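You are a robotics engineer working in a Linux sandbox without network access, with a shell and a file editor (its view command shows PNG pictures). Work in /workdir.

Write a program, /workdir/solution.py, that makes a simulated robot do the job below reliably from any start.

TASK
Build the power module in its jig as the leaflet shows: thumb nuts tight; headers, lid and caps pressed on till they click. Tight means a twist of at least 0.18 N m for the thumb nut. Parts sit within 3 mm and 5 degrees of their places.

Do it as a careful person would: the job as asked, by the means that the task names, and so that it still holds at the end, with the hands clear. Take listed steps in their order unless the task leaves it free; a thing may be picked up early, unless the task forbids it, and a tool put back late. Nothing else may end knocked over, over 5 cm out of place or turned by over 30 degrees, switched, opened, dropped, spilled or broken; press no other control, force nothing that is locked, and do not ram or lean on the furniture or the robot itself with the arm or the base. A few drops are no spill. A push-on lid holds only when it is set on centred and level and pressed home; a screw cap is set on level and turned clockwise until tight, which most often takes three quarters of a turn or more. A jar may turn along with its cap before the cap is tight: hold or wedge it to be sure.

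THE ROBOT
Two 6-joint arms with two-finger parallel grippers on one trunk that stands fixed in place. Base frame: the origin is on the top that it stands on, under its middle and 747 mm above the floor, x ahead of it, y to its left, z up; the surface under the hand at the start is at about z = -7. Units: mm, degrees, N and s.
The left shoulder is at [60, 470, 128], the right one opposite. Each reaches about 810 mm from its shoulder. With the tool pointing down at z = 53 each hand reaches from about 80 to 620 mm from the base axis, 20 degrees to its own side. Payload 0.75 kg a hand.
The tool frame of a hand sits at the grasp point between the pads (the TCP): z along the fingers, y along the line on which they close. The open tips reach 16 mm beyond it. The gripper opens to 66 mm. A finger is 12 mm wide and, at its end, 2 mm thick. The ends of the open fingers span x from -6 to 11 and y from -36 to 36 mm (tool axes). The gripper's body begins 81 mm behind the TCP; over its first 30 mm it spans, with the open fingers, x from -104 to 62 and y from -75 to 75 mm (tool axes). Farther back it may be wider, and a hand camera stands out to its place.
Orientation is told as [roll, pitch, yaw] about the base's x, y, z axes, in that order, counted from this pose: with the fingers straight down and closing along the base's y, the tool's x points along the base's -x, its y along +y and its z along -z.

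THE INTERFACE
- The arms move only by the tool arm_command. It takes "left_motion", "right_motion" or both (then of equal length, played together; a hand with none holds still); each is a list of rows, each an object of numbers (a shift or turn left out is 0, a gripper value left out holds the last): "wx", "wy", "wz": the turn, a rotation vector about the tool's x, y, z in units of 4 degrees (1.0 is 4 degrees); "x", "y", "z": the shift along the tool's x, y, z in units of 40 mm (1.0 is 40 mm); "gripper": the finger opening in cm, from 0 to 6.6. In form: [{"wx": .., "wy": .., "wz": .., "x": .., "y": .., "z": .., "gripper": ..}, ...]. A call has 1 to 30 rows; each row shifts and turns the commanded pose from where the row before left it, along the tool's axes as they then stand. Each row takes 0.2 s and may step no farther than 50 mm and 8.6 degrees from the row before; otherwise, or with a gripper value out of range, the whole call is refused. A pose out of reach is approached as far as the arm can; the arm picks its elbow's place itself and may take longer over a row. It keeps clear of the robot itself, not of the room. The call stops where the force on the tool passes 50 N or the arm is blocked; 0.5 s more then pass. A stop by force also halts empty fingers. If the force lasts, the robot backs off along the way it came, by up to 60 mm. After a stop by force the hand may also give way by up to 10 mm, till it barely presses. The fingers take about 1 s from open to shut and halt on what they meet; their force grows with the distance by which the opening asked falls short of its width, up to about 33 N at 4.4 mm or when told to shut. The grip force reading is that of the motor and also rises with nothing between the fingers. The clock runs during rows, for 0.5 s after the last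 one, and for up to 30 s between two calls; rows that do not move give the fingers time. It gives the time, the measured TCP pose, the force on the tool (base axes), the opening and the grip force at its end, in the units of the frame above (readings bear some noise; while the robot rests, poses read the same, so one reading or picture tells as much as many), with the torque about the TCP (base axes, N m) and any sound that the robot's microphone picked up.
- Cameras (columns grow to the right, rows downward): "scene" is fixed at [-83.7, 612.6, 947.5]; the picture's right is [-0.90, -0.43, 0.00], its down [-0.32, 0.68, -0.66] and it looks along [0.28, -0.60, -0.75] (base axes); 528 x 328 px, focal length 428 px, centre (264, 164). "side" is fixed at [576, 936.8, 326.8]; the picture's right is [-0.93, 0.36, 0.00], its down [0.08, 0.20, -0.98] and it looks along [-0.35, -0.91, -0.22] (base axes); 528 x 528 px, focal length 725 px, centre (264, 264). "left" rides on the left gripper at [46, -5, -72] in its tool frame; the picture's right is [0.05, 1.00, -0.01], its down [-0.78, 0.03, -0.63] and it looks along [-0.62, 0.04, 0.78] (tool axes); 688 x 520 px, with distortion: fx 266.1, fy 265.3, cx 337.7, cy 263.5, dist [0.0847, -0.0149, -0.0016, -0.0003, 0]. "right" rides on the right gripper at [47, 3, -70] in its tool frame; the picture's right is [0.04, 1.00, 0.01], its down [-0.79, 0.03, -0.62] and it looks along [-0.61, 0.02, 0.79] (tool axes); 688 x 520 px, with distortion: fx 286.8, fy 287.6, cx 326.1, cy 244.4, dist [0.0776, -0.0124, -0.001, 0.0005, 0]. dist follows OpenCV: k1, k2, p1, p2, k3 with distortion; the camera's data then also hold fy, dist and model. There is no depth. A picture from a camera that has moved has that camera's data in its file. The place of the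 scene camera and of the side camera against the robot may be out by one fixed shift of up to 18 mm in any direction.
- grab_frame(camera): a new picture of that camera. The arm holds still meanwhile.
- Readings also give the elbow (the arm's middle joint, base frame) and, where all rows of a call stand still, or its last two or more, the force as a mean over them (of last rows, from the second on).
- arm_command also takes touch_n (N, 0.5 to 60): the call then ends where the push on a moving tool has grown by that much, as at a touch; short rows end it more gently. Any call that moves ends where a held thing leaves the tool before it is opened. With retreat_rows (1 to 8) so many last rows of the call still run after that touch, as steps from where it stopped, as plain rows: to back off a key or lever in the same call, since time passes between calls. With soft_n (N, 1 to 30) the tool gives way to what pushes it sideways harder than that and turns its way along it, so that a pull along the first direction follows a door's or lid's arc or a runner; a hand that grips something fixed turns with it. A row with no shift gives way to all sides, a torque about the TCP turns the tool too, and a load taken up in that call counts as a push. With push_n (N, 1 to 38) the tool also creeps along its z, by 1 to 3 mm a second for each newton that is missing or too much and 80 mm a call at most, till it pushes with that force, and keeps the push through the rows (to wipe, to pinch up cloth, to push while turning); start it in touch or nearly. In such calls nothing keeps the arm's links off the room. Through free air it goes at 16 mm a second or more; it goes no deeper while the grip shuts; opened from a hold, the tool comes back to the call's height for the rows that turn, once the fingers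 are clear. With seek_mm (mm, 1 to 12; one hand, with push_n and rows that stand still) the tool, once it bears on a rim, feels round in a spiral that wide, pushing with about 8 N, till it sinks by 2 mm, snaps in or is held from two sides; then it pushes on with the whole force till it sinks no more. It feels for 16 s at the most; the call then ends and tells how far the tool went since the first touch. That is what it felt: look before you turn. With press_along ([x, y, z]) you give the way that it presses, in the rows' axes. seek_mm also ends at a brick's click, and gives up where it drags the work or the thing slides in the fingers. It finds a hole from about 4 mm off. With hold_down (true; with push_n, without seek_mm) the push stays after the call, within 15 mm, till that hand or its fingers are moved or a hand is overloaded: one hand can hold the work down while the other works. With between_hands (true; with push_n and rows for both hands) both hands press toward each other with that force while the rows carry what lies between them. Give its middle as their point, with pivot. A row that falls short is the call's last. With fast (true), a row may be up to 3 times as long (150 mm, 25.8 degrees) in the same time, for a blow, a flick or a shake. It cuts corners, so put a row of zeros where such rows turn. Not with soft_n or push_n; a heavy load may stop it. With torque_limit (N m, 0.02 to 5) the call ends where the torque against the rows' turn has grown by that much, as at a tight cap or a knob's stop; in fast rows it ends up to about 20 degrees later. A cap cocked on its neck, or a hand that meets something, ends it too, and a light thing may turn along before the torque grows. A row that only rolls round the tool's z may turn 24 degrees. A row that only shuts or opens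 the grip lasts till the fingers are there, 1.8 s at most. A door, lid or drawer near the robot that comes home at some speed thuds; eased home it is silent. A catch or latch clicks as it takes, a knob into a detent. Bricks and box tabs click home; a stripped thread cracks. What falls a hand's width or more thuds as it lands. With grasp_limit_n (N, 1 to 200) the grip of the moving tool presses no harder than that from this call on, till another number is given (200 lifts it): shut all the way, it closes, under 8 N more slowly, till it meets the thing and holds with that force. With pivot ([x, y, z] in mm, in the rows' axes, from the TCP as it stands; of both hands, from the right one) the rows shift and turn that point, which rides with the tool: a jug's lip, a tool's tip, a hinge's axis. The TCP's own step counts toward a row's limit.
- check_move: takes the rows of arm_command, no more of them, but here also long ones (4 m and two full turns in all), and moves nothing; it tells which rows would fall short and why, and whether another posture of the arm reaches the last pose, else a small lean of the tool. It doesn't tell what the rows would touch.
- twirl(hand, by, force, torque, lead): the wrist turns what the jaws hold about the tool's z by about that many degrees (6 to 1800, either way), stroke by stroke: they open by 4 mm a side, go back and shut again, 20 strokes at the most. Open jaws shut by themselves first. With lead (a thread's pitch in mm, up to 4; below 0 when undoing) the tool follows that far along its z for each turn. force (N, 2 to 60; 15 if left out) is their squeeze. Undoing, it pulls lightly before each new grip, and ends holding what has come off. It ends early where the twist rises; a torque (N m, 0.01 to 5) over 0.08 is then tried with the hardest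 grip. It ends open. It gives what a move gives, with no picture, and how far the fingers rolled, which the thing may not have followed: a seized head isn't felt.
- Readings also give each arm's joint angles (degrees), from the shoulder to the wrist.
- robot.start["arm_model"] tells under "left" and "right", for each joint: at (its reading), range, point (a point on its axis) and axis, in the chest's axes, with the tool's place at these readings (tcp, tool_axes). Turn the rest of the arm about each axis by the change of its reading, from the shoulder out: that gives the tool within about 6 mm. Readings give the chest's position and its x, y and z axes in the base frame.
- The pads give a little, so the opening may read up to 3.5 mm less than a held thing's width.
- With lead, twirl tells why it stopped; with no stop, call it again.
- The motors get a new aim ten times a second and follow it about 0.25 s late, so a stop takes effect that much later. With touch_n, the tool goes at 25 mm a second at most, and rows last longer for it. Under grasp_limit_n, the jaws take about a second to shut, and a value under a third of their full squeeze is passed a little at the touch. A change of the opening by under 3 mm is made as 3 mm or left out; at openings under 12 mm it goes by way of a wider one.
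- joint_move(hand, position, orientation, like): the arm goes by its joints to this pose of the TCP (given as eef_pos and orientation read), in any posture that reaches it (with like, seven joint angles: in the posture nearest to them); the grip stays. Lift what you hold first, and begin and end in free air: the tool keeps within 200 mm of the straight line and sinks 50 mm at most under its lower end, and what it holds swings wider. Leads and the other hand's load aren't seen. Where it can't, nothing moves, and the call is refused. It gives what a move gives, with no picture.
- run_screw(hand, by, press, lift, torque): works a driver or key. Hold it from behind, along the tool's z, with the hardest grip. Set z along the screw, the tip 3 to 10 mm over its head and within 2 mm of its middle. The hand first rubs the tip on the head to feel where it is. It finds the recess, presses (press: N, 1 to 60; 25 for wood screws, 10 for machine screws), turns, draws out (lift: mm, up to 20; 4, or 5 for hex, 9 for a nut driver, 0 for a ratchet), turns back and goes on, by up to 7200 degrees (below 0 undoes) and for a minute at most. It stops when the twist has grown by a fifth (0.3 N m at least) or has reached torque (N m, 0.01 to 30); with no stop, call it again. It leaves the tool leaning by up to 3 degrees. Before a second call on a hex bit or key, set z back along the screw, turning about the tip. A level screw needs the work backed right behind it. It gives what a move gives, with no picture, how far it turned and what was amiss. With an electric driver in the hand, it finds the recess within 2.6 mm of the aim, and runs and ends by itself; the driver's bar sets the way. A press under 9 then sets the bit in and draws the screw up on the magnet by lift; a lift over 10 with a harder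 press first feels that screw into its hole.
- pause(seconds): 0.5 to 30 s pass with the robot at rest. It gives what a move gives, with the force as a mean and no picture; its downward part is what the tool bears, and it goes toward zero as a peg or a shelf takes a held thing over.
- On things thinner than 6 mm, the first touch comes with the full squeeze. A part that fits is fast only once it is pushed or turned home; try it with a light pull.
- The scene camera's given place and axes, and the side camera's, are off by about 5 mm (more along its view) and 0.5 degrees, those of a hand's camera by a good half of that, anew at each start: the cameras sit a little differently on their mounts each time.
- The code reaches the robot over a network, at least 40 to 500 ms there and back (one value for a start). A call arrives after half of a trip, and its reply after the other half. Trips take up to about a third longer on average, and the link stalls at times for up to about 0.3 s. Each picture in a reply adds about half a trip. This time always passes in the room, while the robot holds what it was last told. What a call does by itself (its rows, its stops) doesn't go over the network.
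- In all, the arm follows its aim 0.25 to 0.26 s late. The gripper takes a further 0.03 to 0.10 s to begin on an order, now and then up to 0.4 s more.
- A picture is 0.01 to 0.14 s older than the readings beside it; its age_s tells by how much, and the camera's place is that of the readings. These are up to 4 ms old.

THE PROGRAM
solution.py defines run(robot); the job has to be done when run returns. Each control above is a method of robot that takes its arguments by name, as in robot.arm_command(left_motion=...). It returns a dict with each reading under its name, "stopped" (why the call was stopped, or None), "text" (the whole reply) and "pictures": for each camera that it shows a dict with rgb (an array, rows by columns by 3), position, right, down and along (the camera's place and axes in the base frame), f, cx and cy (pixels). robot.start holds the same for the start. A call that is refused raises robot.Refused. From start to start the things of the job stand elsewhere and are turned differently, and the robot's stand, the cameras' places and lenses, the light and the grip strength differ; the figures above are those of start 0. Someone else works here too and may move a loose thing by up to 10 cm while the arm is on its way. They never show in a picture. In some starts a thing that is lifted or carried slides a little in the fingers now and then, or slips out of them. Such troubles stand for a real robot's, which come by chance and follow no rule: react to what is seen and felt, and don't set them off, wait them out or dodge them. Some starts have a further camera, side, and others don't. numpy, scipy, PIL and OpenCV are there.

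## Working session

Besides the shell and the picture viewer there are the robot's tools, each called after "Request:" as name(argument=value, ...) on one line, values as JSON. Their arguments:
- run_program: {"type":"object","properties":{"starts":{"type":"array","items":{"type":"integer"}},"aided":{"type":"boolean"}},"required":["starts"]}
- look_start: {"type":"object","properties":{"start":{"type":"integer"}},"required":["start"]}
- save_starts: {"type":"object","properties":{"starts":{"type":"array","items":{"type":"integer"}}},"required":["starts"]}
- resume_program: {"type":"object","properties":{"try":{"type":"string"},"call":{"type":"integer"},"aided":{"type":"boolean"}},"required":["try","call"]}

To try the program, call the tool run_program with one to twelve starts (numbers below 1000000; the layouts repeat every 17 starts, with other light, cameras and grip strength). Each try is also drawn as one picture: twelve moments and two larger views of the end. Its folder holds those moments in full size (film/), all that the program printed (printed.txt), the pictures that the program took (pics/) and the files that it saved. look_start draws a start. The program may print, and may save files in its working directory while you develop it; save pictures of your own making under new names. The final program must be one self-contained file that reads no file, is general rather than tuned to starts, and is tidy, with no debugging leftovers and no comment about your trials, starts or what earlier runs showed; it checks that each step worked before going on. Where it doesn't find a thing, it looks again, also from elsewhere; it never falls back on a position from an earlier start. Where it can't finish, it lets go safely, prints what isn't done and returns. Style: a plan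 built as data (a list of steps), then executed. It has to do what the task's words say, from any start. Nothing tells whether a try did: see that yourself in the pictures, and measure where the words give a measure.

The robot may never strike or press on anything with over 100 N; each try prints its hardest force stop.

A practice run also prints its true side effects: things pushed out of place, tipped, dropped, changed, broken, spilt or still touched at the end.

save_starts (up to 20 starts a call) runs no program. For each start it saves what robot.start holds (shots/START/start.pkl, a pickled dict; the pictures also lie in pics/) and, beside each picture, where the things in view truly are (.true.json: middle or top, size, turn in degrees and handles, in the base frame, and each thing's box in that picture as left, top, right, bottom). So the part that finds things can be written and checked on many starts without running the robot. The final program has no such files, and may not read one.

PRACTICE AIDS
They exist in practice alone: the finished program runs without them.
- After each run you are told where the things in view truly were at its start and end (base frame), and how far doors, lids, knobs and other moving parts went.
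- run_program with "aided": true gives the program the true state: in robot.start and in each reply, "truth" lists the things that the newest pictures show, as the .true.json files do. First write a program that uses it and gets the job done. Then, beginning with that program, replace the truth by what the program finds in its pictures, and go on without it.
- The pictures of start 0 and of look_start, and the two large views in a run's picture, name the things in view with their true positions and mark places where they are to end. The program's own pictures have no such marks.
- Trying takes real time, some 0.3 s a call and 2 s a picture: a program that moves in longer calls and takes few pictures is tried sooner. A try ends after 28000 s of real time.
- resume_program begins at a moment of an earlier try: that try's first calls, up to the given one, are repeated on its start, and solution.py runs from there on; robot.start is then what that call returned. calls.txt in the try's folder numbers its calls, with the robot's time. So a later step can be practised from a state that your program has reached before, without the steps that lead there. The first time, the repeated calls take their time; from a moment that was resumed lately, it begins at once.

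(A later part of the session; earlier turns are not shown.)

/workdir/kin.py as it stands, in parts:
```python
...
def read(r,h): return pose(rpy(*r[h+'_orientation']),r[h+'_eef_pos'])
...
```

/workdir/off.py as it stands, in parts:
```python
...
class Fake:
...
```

```bash
cd /workdir && cat src/50_models.py src/60_world.py src/70_calibration.py
```

```text
# ---------------------------------------------------------------- models, at nominal size

BOTH, THREE = (-1, 1), (-1, 0, 1)
BED = 24.5          # height of the jig's block over the bench
STUD_X, PITCH = 72, 34.5


def corner_screws(diameter, x, y, z):
    return [Mark(Disc(diameter, a * x, b * y), z) for a in BOTH for b in BOTH]


# name: solids, flat marks, spacing of the edge points
MODELS = {
    'jig': ([Solid(box(219, 98), 0, 10, ''), Solid(box(166.4, 34.3), 10, BED, 'top')]
            + [Solid(Disc(6, k * STUD_X), BED, BED + 18.5, 'side') for k in BOTH],
            corner_screws(8.5, 100, 40, 11.35)
            + [Mark(box(70.2, 13.2, 0, -40), 10.1), Mark(np.array([[-75.3, -33.8], [-65, -47.2], [-54.7, -33.8]]), 10.1)],
            3),
    'left tray': ([Solid(box(218.7, 281.6), 0, 5.6, 'top')]
                  + [Solid(box(7.4, 253.5, k * 37.85, 4.65), 5.6, 13.45, 'top foot') for k in BOTH],
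                  corner_screws(5.6, 103.25, 134.9, 7.5), 6),
    'right tray': ([Solid(box(208, 247.4), 0, 5.6, 'top')]
                   + [Solid(box(27.9, 17.9, k * 60.1, 29.9), 5.6, 11.5, 'top') for k in THREE]
                   + [Solid(Disc(5, k * 35, 90), 5.6, 13.6, '') for k in BOTH],
                   corner_screws(5.6, 98.2, 118.05, 7.5) + [Mark(box(59.8, 10.5, 0, -117.8), 5.6)], 4),
    'leaflet': ([Solid(box(420, 297, 0, 148.5), -200, 0, 'top')], [], 6),
    'trunk': ([Solid(Disc(112), -20, 45), Solid(box(80, 80), 45, 105), Solid(box(150, 64, -48), 105, 700)], [], 30),
    'arm base': ([Solid(box(260, 210, -28), -150, -104), Solid(Disc(140), -104, 35)], [], 30),
}


def model(name, scale=1.):
    return Shape(*MODELS[name], scale)
# ---------------------------------------------------------------- the bench, and moving about on it

class Bench:
    """What is known of the things on the bench, and both arms' ways between them."""

    PARKED = np.array([0, -14, 100, 0, 90, 0]) * DEG

    def __init__(self, robot):
        self.arms = [Arm(robot, side) for side in ('left', 'right')]
        self.top, self.scale = 0., .96
        self.fixtures = {arm.side + ' arm': Thing('arm base', model('arm base'), arm.shoulder @ spin('z', -arm.sign * 90 * DEG))
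                         for arm in self.arms}
        self.fixtures['trunk'] = Thing('trunk', model('trunk'), np.eye(4))
        self.parts = []
        self.held = None            # the part in a hand, and its pose in tool axes
        self.unknown_height = 55.   # how high things may stand that haven't been seen yet

    def distance(self, points, ignore=()):
        """How far each point is from the nearest thing, up to 60 mm."""
        flat = points.reshape(-1, 3)
        nearest = np.minimum(flat[:, 2] - self.top - self.unknown_height, 80)
        for thing in [*self.fixtures.values(), *self.parts]:
            if thing not in ignore and not (self.held and thing is self.held[0]):
                skin = apply(thing.place, thing.shape.skin)
                near = np.flatnonzero(flat[:, 2] < skin[:, 2].max() + 60)
                near = near[((flat[near] > skin.min(0) - 70) & (flat[near] < skin.max(0) + 70)).all(1)]
                nearest[near] = np.minimum(nearest[near], thing.shape.distance(apply(inv(thing.place), flat[near])))
        return nearest.reshape(points.shape[:-1])

    def clearance(self, arm, joints):
        """For each of a stack of postures, the least gap that the arm and its load leave to anything."""
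        balls = hand_balls(arm.opening)
        balls = balls[(balls[:, 3] > 4) | np.isin(balls[:, 2], (15.7, -13, -50))]
        if self.held:
            skin = apply(self.held[1], self.held[0].shape.skin)
            balls = np.vstack([balls, at_height(skin[::1 + len(skin) // 60], 0)])
        frames = arm.frames_at(np.nan_to_num(joints))
        forearm = apply(frames[2], np.outer([120, 180, 240], Z))
        return np.minimum((self.distance(apply(frames[6], balls[:, :3])) - balls[:, 3]).min(-1),
                          self.distance(forearm).min(-1) - 36)

    def route(self, arm, goal):
        """Joint angles along a way to the goal that bends upward and inward round what is in between."""
        count = int((abs(goal - arm.joints) / DEG / [4, 4, 5, 12, 10, 15]).max()) + 2
        direct = np.linspace(arm.joints, goal, count)
        rise, pull = grid([0, -50, -25, 12, 25, 45, 70, 100, 140, 190], [0, 35, 80, 140])
        wrists = links(direct)[4][:, None, :3, 3]
        wrists = wrists + rise[:, None] * Z - pull[:, None] * unit(wrists * [1, 1, 0])
        options = np.repeat(direct[:, None], len(rise), 1)
        options[..., :3] = joints_for(shift(wrists + HAND * Z))[..., :3]
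        gaps = self.clearance(arm, options)
        gaps[spare_travel(options) < min(0, spare_travel(direct).min()) - .1] = -99
        from_start, to_goal = np.arange(count), np.arange(count)[::-1]
        wanted = np.minimum(28, np.minimum(gaps[0, 0] + 14 * from_start, gaps[-1, 0] + 14 * to_goal))
        wanted = np.maximum(wanted, 16 if count > 2 else 0)
        cost = 30 * np.maximum(wanted[:, None] - gaps, 0) ** 2 + (12 if self.held else 2) * rise + pull
        jump = (rise[:, None] - rise) ** 2 + (pull[:, None] - pull) ** 2
        total, came_from = jump[0] + cost[0], []
        for row in cost[1:]:
            came_from.append((total[:, None] + jump).argmin(0))
            total = (total[:, None] + jump).min(0) + row
        chosen = [(total + jump[0]).argmin()]
        for earlier in came_from[::-1]:
            chosen.insert(0, earlier[chosen[0]])
        if (gaps[range(count), chosen] < np.minimum(wanted - 12, 6)).any():
            raise Trouble(f'the {arm.side} arm has no free way')
        return np.vstack([arm.joints, options[range(count), chosen], goal])

    def travel(self, arm, goal):
        """Takes the arm to these joint angles; the other arm first makes room."""
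        if goal is not self.PARKED:
            self.park(*[other for other in self.arms if other is not arm])
        knots = self.route(arm, goal)
        tools = arm.tool_at(knots)
        steps = np.array([untwist(step) for step in inv(tools[:-1]) @ tools[1:]])
        rows = np.maximum(np.linalg.norm(steps[:, :3], axis=1) / (32 if self.held else 40),
                          np.linalg.norm(steps[:, 3:], axis=1) / (7.6 * DEG))
        along = np.r_[0, np.cumsum(rows + 1e-6)]
        ease = min(.4, along[-1] / 2)
        times = np.r_[np.linspace(ease, along[-1] - ease, int(np.ceil(along[-1] - 2 * ease)) + 1), along[-1]]
        arm.follow(np.array([np.interp(times, along, joint) for joint in knots.T]).T)

    def park(self, *arms):
        for arm in arms:
            if abs(arm.joints - self.PARKED).max() > 5 * DEG:
                self.travel(arm, self.PARKED)

    def viewpoints(self, arm, target, distances, slants, bearings, gap=18):
        """Postures from which the hand camera has the target in the free part of its picture."""
        distance, slant, bearing, roll = grid(distances, slants, bearings, around(12))
        gaze = (shift(target) @ spin('z', bearing) @ spin('y', slant * DEG) @ shift(np.outer(distance, Z))
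                @ DOWN @ spin('z', roll))
        joints = arm.solve(gaze @ spin('y', 20 * DEG) @ shift(-arm.eye[:3, 3]))
        joints = joints[spare_travel(joints) > 2]
        return joints[self.clearance(arm, joints) > gap] if len(joints) else joints
# ---------------------------------------------------------------- calibration against the jig and the trays

LANDMARKS = {'jig': (0, 0, 0), 'left tray': (-270, 55, 0), 'right tray': (270, 45, 0)}    # about where, from the jig
Sighting = namedtuple('Sighting', 'picture name pose scale information')


class Calibration:
    """Finds the arms' errors, the bench's height and the landmarks' places and sizes together."""

    ARM_SPREAD = np.r_[[2] * 3, np.array([.5, .5, .5, 1.5, 1, 1, 3, 3, 3.5]) * DEG, [4] * 3, [.3 * DEG] * 3]
    READING_NOISE = np.diag(np.repeat([.2, .04 * DEG], 3) ** 2)

    def __init__(self, bench):
        self.bench, self.pictures, self.sightings = bench, [], []
        self.spread = np.r_[self.ARM_SPREAD, self.ARM_SPREAD, 8, [60, 60, .2, .04] * len(LANDMARKS)]
        self.expected = np.zeros(len(self.spread))
        self.values, self.covariance = self.expected.copy(), np.diag(self.spread ** 2)

    def begin(self, jig):
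        for index, offset in enumerate(LANDMARKS.values()):
            self.expected[37 + 4 * index:][:4] = (*apply(jig, offset)[:2], np.arctan2(jig[1, 0], jig[0, 0]), self.bench.scale)
        self.expected[36] = self.bench.top
        self.values = self.expected.copy()
        self.publish()

    def columns(self, arm, name):
        return np.r_[18 * self.bench.arms.index(arm) + np.arange(18), 36, 37 + 4 * list(LANDMARKS).index(name) + np.arange(4)]

    def landmark(self, name):
        x, y, yaw, scale = self.values[37 + 4 * list(LANDMARKS).index(name):][:4]
        return shift([x, y, self.values[36]]) @ spin('z', yaw), scale

    def publish(self):
        self.bench.top, self.bench.scale = self.values[36], self.landmark('jig')[1]
        for name in LANDMARKS:
            place, scale = self.landmark(name)
            self.bench.fixtures[name] = Thing(name, model(name, scale), place)

    def slopes(self, arm, joints, name):
        """How a landmark's pose in the camera changes with each unknown that bears on it."""
        frames, (place, scale) = arm.frames_at(joints), self.landmark(name)
        to_camera, axes = inv(frames[6] @ arm.eye), joint_axes(frames)
        turns = np.c_[np.cross([frame[:3, 3] for frame in frames[:6]], axes), axes].T
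        in_base = np.c_[-adjoint(arm.base), -turns, -adjoint(inv(to_camera)),
                        np.eye(6)[:, [2, 0, 1]], adjoint(place)[:, 5]]
        return np.c_[adjoint(to_camera) @ in_base, np.r_[-(to_camera @ place)[:3, 3] / scale, 0, 0, 0]]

    def doubt(self, picture, name):
        """By how many pixels a landmark may lie from where it is expected in a picture."""
        columns = self.columns(picture.arm, name)
        middle = apply(inv(picture.camera), self.bench.fixtures[name].middle)
        slopes = (adjoint(shift(-middle)) @ self.slopes(picture.arm, picture.joints, name))[:3]
        return np.sqrt(np.trace(slopes @ self.covariance[np.ix_(columns, columns)] @ slopes.T)) * 300 / np.linalg.norm(middle)

    def sight(self, picture, name):
        thing, camera = self.bench.fixtures[name], picture.camera
        doubt = self.doubt(picture, name)
        radii, slide = ((8, 6, 5, 4, 3, 2), int(min(48, 2.5 * doubt))) if doubt > 1.6 else ((4, 3, 2), 0)
        found = fit(thing.shape, thing.place, [View(picture, camera)], np.repeat([1, .4], 3) * np.clip(doubt, 2, 15),
                    radii, slide=slide)
        if found.score < (.6 if name == 'jig' else .4) or found.count < .4 * len(thing.shape.edges):
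            return False
        carry = adjoint(shift(-thing.middle) @ camera)
        information = carry.T @ found.information @ carry / (1 if name == 'jig' else 6)
        information = information @ np.linalg.inv(np.eye(6) + self.READING_NOISE @ information)
        self.sightings.append(Sighting(picture, name, inv(camera) @ found.place, self.landmark(name)[1], information))
        return True

    def solve(self, rounds=4):
        """Fits all unknowns to the sightings; gives how badly each sighting fits."""
        for count in range(rounds):
            normal, pull, misfits = np.diag(self.spread ** -2), (self.expected - self.values) / self.spread ** 2, []
            for picture, name, pose, assumed_scale, information in self.sightings:
                place, scale = self.landmark(name)
                predicted = inv(picture.camera) @ place
                predicted[:3, 3] *= assumed_scale / scale
                error = untwist(pose @ inv(predicted))
                misfits.append(error @ information @ error)
                slopes, columns = self.slopes(picture.arm, picture.joints, name), self.columns(picture.arm, name)
                weighted = slopes.T @ information / (1 + misfits[-1] / 25 * (count > 1))
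                normal[np.ix_(columns, columns)] += weighted @ slopes
                pull[columns] += weighted @ error
            self.covariance = np.linalg.inv(normal)
            self.values = self.values + self.covariance @ pull
            for index, arm in enumerate(self.bench.arms):
                arm.errors = self.values[18 * index:][:18]
        self.publish()
        return np.array(misfits)

    def add(self, picture):
        self.pictures.append(picture)
        if [name for name in LANDMARKS if self.sight(picture, name)]:
            self.solve()

    def most_telling(self, arm, name, postures):
        """The posture whose view of the landmark would teach the most for the way there."""
        columns = self.columns(arm, name)
        covariance, noise = self.covariance[np.ix_(columns, columns)], 3 * self.READING_NOISE
        postures = postures[np.random.default_rng(len(self.pictures)).permutation(len(postures))[:120]]
        gains = [np.linalg.slogdet(noise + slopes @ covariance @ slopes.T)[1]
                 for slopes in (self.slopes(arm, joints, name) for joints in postures)]
        return postures[np.argmax(gains - .6 * abs(postures - arm.joints).max(1))]

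    def take_views(self, arm, names):
        for name in names:
            target = self.bench.fixtures[name].middle
            postures = self.bench.viewpoints(arm, target, (190, 250) if name == 'jig' else (230, 280), (0, 22, 42), around(8))
            if len(postures):
                self.bench.travel(arm, self.most_telling(arm, name, postures))
                self.add(arm.photograph())

    def finish(self):
        """Measures all pictures anew, now that it is known where to look in them."""
        for _ in range(2):
            self.sightings = []
            for picture, name in itertools.product(self.pictures, LANDMARKS):
                self.sight(picture, name)
            misfits = self.solve(5)
        return misfits
```

```bash
cd /workdir && cat dev/log.py dev/survey.py off.py a1.py tr.py mont.py; head -30 runs/009_start2/calls.txt; ls runs/009_start2/pics | head -30
```

```text
import pickle, time, sys, traceback
np.set_printoptions(precision=2, suppress=True, linewidth=220)
cv2.setNumThreads(1)
class Logged:
    """Passes calls on to the robot and records them (pictures without pixels; the harness saves those)."""
    def __init__(self, robot):
        self.robot, self.start, self.Refused, self.n = robot, robot.start, robot.Refused, 0
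        self.f = open('calls.pkl', 'wb'); self.dump('start', {}, robot.start); self.clock = 0
    def dump(self, name, kw, r):
        r = {**r, 'pictures': {c: {k: v for k, v in p.items() if k != 'rgb'} for c, p in r.get('pictures', {}).items()}}
        pickle.dump((name, kw, r), self.f); self.f.flush()
    def __getattr__(self, name):
        def call(**kw):
            self.n += 1
            try: r = getattr(self.robot, name)(**kw)
            except self.Refused as e:
                print('REFUSED', name, e); self.dump(name, kw, {'refused': str(e)}); raise
            self.dump(name, kw, r); self.clock = r.get('clock', self.clock)
            odd = [l for l in r.get('text', '').split('\n') if l and not l.startswith(('left_', 'right_', 'clock', 'chest', 'left joints', 'right joints'))]
            if odd and name != 'grab_frame': print('   #%d %s:' % (self.n, name), ' | '.join(odd))
            return r
        return call
import builtins
def print(*a, **k):
    with open('out.txt', 'a') as f: builtins.print(*a, file=f, **k)
    if a and str(a[0]).startswith(('RES', 'REFUSED')): builtins.print(*a, **k)
def find_jig(bench, picture):
    hsv = cv2.cvtColor(picture.smooth, cv2.COLOR_RGB2HSV)
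    mask = cv2.inRange(hsv, (14, 90, 90), (38, 255, 255))
    n, lab, st, cen = cv2.connectedComponentsWithStats(mask)
    shape = model('jig', bench.scale); view = View(picture, picture.camera); ef = cv2.GaussianBlur(picture.edge_field(), (0, 0), 1.5)
    best = None
    for k in range(1, n):
        if not 25 < st[k, 4] < 900: continue
        p = picture.on_level(cen[k], bench.top + 10)[0]
        if np.isnan(p).any() or np.hypot(*p[:2]) > 520: continue
        G = shift([p[0], p[1], bench.top]) @ spin('z', around(90)) @ shift(np.array([65, 38.3, 0]) * bench.scale)
        for g in sweep(shape, G, view, ef, 3, 1):
            f = fit(shape, g, [view], (15, 15, 15, 4, 4, 6), (7, 5, 4, 3, 2, 2))
            print('jig?', p, round(f.score, 2), f.count)
            if f.count > 110 and f.score > .6 and (best is None or f.score > best.score): best = f
    return best

def run(robot):
    robot = Logged(robot); t0 = time.process_time()
    bench = Bench(robot); bench.top = -4.
    left, right = bench.arms
    for arm in bench.arms: arm.resync()
    bench.fixtures['leaflet'] = Thing('leaflet', model('leaflet', 1.), shift([370, 0, 0]) @ spin('z', -90 * DEG) @ spin('x', 63 * DEG))
    cal = Calibration(bench)
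    for target in ([250, 0, 0], [220, 80, 0], [220, -80, 0], [320, 0, 0]):
        V = bench.viewpoints(left, target, (290,), (0, 15, 30), around(8))
        T = left.tool_at(V); bench.travel(left, V[np.argmax(-T[:, 0, 0] - T[:, 2, 2] - .3 * abs(V - left.joints).max(1))])
        pic = left.photograph(); f = find_jig(bench, pic)
        if f: break
    cal.begin(f.place); cal.add(pic)
    bench.fixtures['leaflet'] = Thing('leaflet', Shape([Solid(box(560, 310, 0, 155), -200, 0)], [], 30), bench.fixtures['jig'].place @ shift([0, 165, 0]) @ spin('x', 63 * DEG))
    for arm in bench.arms:
        tray = arm.side + ' tray'
        cal.take_views(arm, ['jig'] * 5 + [tray] * 3 + ['jig'] * 3)
        print(arm.side, robot.n, robot.clock, round(time.process_time() - t0), len(cal.sightings))
        for x, y in ((70, 130), (260, 60), (430, 60), (500, 330), (380, 430), (270, 300), (100, 290)):
            t = np.array([x, y * arm.sign, 0])
            V = bench.viewpoints(arm, t, (290,), (0, 15, 30, 45), around(8))
            if not len(V): print('no view', t); continue
            C = arm.tool_at(V) @ arm.eye
            bench.travel(arm, V[np.argmin(2 * angle_between(C[:, :3, 3] - t, Z) + abs(V - arm.joints).max(1))])
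            cal.add(arm.photograph()); print('survey', robot.n)
        t = apply(bench.fixtures['jig'].place, [-60 * arm.sign + 40, 230, 40])
        V = bench.viewpoints(arm, t, (270,), (35, 50, 60), around(24)); T = arm.tool_at(V); C = T @ arm.eye; N = bench.fixtures['leaflet'].place
        bench.travel(arm, V[np.argmin(2 * angle_between(C[:, :3, 3] - t, N[:3, 2]) + abs(T[:, :3, 0] @ N[:3, 0]) + .2 * abs(V - arm.joints).max(1))])
        arm.photograph(); print('leaflet', robot.n)
    m = cal.finish()
    print([(s.picture.arm.side[0], s.name[0], round(v)) for s, v in zip(cal.sightings, m)])
    U = np.r_[1, 1, 1, [DEG] * 9, 1, 1, 1, [DEG] * 3]; sd = np.sqrt(np.diag(cal.covariance))
    for k, arm in enumerate(bench.arms): print(arm.errors / U)
    J = bench.fixtures['jig'].place
    print('RES top %.2f s %.4f(%.4f)' % (bench.top, bench.scale, sd[40]), J[:2, 3], round(cal.values[39] / DEG, 1), *[np.r_[(untwist(inv(J) @ cal.landmark(n)[0]) / U[:6])[[0, 1, 5]], 100 * cal.landmark(n)[1]] for n in list(LANDMARKS)[1:]], 'cpu', round(time.process_time() - t0), 'clock', robot.clock)
    pickle.dump((cal.values, [a.mount for a in bench.arms]), open('cal.pkl', 'wb'))
"""offline helpers: replay of logged runs"""
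import os
os.environ["OMP_NUM_THREADS"]=os.environ["OPENBLAS_NUM_THREADS"]="1"
from sol import *
import sol,pickle,glob,time,sys
from mont import mont
np.set_printoptions(precision=2,suppress=True,linewidth=220)
U6=np.array([1,1,1,DEG,DEG,DEG])
def calls(d):
    f=open(d+'/calls.pkl','rb');L=[]
    while 1:
        try: L.append(pickle.load(f))
        except Exception: return L
class Fake:
    class Refused(Exception): pass
    def __init__(s,d): s.d=d;s.L=calls(d);s.start=s.L[0][2];s.n=0
    def frame(s,n):
        r=s.L[n][2];c=s.L[n][1]['camera'];return {**r,'pictures':{c:{**r['pictures'][c],'rgb':cv2.imread(f'{s.d}/pics/{n:03d}_{c}.png')[...,::-1]}}}
    def grab_frame(s,camera): s.n+=1;return s.frame(s.n)
def pic_at(rb,b,n):
    arm=[a for a in b.arms if a.side==rb.L[n][1]['camera']][0]
    arm.note([r for _,_,r in rb.L[:n] if 'left_eef_pos' in r][-1]);p=Picture(rb.frame(n)['pictures'][arm.side],arm);p.n=n;return p
def survey_dir(i): return [d for d in sorted(glob.glob(f'runs/0[01]?_start{i}')) if os.path.exists(d+'/cal.pkl')][-1]
def load(i,cal='cal2.pkl'):
    d=survey_dir(i);rb=Fake(d);b=Bench(rb);c=Calibration(b);v,m=pickle.load(open(f'{d}/{cal}','rb'))
    for k,a in enumerate(b.arms): a.mount=m[k];a.errors=v[18*k:][:18];a.calibrated=True
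    c.values=v[:len(c.values)].copy();c.publish()
    return b,c,[pic_at(rb,b,n) for n,(name,kw,r) in enumerate(rb.L) if name=='grab_frame']
def sheet(T,x0,x1,y0,y1,step):
    x,y=np.meshgrid(np.arange(x0,x1,step),np.arange(y1,y0,-step));return apply(T,np.dstack([x,y,0*x]))
def draw(p,items,k=2,camera=None,others=()):
    im=cv2.resize(p.rgb[...,::-1],None,fx=k,fy=k,interpolation=cv2.INTER_CUBIC);allp=[]
    for sh,T in items:
        for u in visible_edges(View(p,p.camera if camera is None else camera),sh,T,others)[1]:
            allp.append(u*k);cv2.circle(im,tuple(np.rint(((u+.5)*k-.5)*16).astype(int)),14,(255,0,255),-1,cv2.LINE_AA,4)
    return im,np.array(allp)
def crop(p,items,size=260,camera=None,others=(),text='',pad=.62):
    u=draw(p,items,1,camera,others)[1]
    if not len(u): return np.zeros((size,size,3),np.uint8)
    c=(u.min(0)+u.max(0))/2;r=np.ptp(u,axis=0).max()*pad+3;k=int(np.ceil(size/2/r))
    im=cv2.resize(cv2.getRectSubPix(draw(p,items,k,camera,others)[0],(int(2*r*k),)*2,tuple(c*k)),(size,size),interpolation=cv2.INTER_AREA)[::-1,::-1].copy()
    cv2.putText(im,text,(3,14),0,.45,(0,255,255));return im
from off import *
from tr import truth
ims=[]
for i in (0,1,2,4,5,6,7,10):
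    b,c,P=load(i,'cal.pkl');t=truth(i);print(i,round(b.scale,4),[(x['name'][-5:],x['size']) for x in {x['name'][-5:]:x for x in t}.values()])
    l=[x for x in t if x['name']=='leaflet'][0];T=shift([*l['centre'][:2],b.top])@spin('z',l['yaw']*DEG)@shift([0,-96,0]);print('   ',untwist(inv(b.fixtures['jig'].place)@T)/U6)
    ims.append(np.nan_to_num(P[-1].colours_at(sheet(T@spin('x',63*DEG),-230,230,-20,310,1)))[...,::-1].astype(np.uint8))
ims.append(cv2.resize(cv2.imread('runs/009_start11/pics/006_left.png')[::-1,::-1],(460,330)))
mont(ims,'v/m.png',3,1.2,False)
import json,glob
def truth(i):
    out=[]
    for f in sorted(glob.glob(f'shots/{i}/pics/*.true.json')):
        for t in json.load(open(f))['things']:
            if not any(o['name']==t['name'] and o.get('centre')==t.get('centre') for o in out): out.append(t)
    return out
import sys,cv2,numpy as np,glob
def mont(files,out,cols=2,scale=1.0,rot=True,crop=None):
    ims=[]
    for f in files:
        im=cv2.imread(f) if isinstance(f,str) else f
        if rot and im.shape[1]==688: im=im[::-1,::-1].copy()
        if im.shape[:2]!=(520,688) and isinstance(f,str):
            c=np.zeros((520,688,3),np.uint8); c[:min(520,im.shape[0]),:min(688,im.shape[1])]=im[:520,:688]; im=c
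        if crop: im=im[crop[1]:crop[3],crop[0]:crop[2]]
        im=cv2.resize(im,None,fx=scale,fy=scale,interpolation=cv2.INTER_CUBIC if scale>1 else cv2.INTER_AREA)
        if isinstance(f,str): cv2.putText(im,f.split('/')[-1][:-4],(3,16),0,0.55,(0,255,255),1)
        ims.append(im)
    while len(ims)%cols: ims.append(np.zeros_like(ims[0]))
    cv2.imwrite(out,np.vstack([np.hstack(ims[k:k+cols]) for k in range(0,len(ims),cols)]))
if __name__=='__main__':
    run,cols,scale=sys.argv[1],int(sys.argv[2]),float(sys.argv[3])
    d=glob.glob(f'runs/{run}*')[0]
    mont([glob.glob(f'{d}/pics/{int(n):03d}_*.png')[0] for n in sys.argv[4:]],'v/m.png',cols,scale)
1 0.1 s grab_frame
2 0.5 s grab_frame
3 1.6 s joint_move
4 2.5 s joint_move
5 5.2 s arm_command
6 7.2 s arm_command
7 7.4 s grab_frame
8 14.5 s arm_command
9 14.8 s grab_frame
10 19.5 s arm_command
11 19.8 s grab_frame
12 24.5 s arm_command
13 24.8 s grab_frame
14 28.9 s arm_command
15 29.1 s grab_frame
16 30.7 s arm_command
17 30.9 s grab_frame
18 36.1 s arm_command
19 36.3 s grab_frame
20 37.9 s arm_command
21 38.1 s grab_frame
22 41.2 s arm_command
23 41.5 s grab_frame
24 44.5 s arm_command
25 44.7 s grab_frame
26 47.2 s arm_command
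27 47.5 s grab_frame
28 51.2 s arm_command
29 51.5 s grab_frame
30 54.2 s arm_command
000_left.json
000_left.png
000_right.json
000_right.png
000_scene.json
000_scene.png
000_side.json
000_side.png
001_left.json
001_left.png
002_right.json
002_right.png
008_left.json
008_left.png
011_left.json
011_left.png
014_left.json
014_left.png
016_left.json
016_left.png
019_left.json
019_left.png
022_left.json
022_left.png
025_left.json
025_left.png
027_left.json
027_left.png
030_left.json
030_left.png
```

```bash
cd /workdir && python3 - <<'E'
import re
s=open('off.py').read()
s=s.replace("""s.start=s.L[0][2];s.n=0""","""s.start=s.L[0][2];s.n=0;s.png=dict(zip([n for n,c in enumerate(s.L) if c[0]=='grab_frame'],sorted([f for f in glob.glob(d+'/pics/*.png') if '/000_' not in f],key=lambda f:int(f.split('/')[-1].split('_')[0]))))""")
s=s.replace("""cv2.imread(f'{s.d}/pics/{n:03d}_{c}.png')""","cv2.imread(s.png[n])")
open('off.py','w').write(s)
s=open('a1.py').read()
s=s.replace("cv2.imread('runs/009_start11/pics/006_left.png')","cv2.imread(list(Fake('runs/009_start11').png.values())[2])")
open('a1.py','w').write(s)
E
ls runs/009_start2/pics/*.png | wc -l; grep -c grab runs/009_start2/calls.txt; python3 a1.py
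```

```text
45
41
0 0.9509 [('plate', [156.0, 51.0, 4.0]), ('using', [156.0, 51.0, 15.0]), ('trate', [29.0, 33.0, 35.0]), ('b nut', [25.0, 25.0, 33.0]), ('eader', [17.0, 8.0, 25.0]), ('e lid', [106.0, 39.0, 14.0]), ('l cap', [18.0, 18.0, 14.0]), ('aflet', [420.0, 193.0, 265.0])]
    [-40.67 219.96   0.     0.     0.     2.25]
1 0.9982 [('plate', [163.0, 54.0, 4.0]), ('using', [163.0, 54.0, 16.0]), ('trate', [31.0, 35.0, 37.0]), ('b nut', [26.0, 26.0, 35.0]), ('eader', [18.0, 8.0, 26.0]), ('e lid', [112.0, 41.0, 15.0]), ('l cap', [19.0, 19.0, 14.0]), ('aflet', [420.0, 193.0, 265.0])]
    [ -4.44 239.4    0.     0.     0.    -0.81]
2 0.9974 [('plate', [163.0, 54.0, 4.0]), ('using', [163.0, 54.0, 16.0]), ('trate', [31.0, 35.0, 37.0]), ('b nut', [26.0, 26.0, 35.0]), ('eader', [18.0, 8.0, 26.0]), ('e lid', [112.0, 41.0, 15.0]), ('l cap', [19.0, 19.0, 14.0]), ('aflet', [420.0, 193.0, 265.0])]
    [-13.73 214.04   0.     0.     0.    -0.65]
4 0.9426 [('plate', [154.0, 51.0, 4.0]), ('using', [154.0, 51.0, 15.0]), ('trate', [29.0, 33.0, 35.0]), ('b nut', [25.0, 25.0, 33.0]), ('eader', [17.0, 8.0, 24.0]), ('e lid', [105.0, 39.0, 14.0]), ('l cap', [18.0, 18.0, 14.0]), ('aflet', [420.0, 193.0, 265.0])]
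    [-16.63 191.38   0.     0.     0.    -2.78]
5 0.9841 [('plate', [161.0, 53.0, 4.0]), ('using', [161.0, 53.0, 16.0]), ('trate', [30.0, 34.0, 36.0]), ('b nut', [26.0, 26.0, 34.0]), ('eader', [18.0, 8.0, 26.0]), ('e lid', [110.0, 41.0, 15.0]), ('l cap', [19.0, 19.0, 14.0]), ('aflet', [420.0, 193.0, 265.0])]
    [ -5.54 234.91   0.     0.     0.    -3.67]
6 0.9365 [('plate', [153.0, 50.0, 4.0]), ('using', [153.0, 50.0, 15.0]), ('trate', [29.0, 33.0, 34.0]), ('b nut', [25.0, 25.0, 33.0]), ('eader', [17.0, 7.0, 24.0]), ('e lid', [104.0, 39.0, 14.0]), ('l cap', [18.0, 18.0, 14.0]), ('aflet', [420.0, 193.0, 265.0])]
    [ 22.91 224.6    0.     0.     0.     1.35]
7 0.9451 [('plate', [154.0, 51.0, 4.0]), ('using', [154.0, 51.0, 15.0]), ('trate', [29.0, 33.0, 35.0]), ('b nut', [25.0, 25.0, 33.0]), ('eader', [17.0, 8.0, 24.0]), ('e lid', [105.0, 39.0, 14.0]), ('l cap', [18.0, 18.0, 14.0]), ('aflet', [420.0, 193.0, 265.0])]
    [-38.76 209.18   0.     0.     0.    -0.43]
10 0.9279 [('plate', [152.0, 50.0, 4.0]), ('using', [152.0, 50.0, 15.0]), ('trate', [29.0, 32.0, 34.0]), ('b nut', [25.0, 25.0, 32.0]), ('eader', [17.0, 7.0, 24.0]), ('e lid', [104.0, 38.0, 14.0]), ('l cap', [18.0, 18.0, 13.0]), ('aflet', [420.0, 193.0, 265.0])]
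    [-14.39 247.63   0.     0.     0.    -1.19]
```

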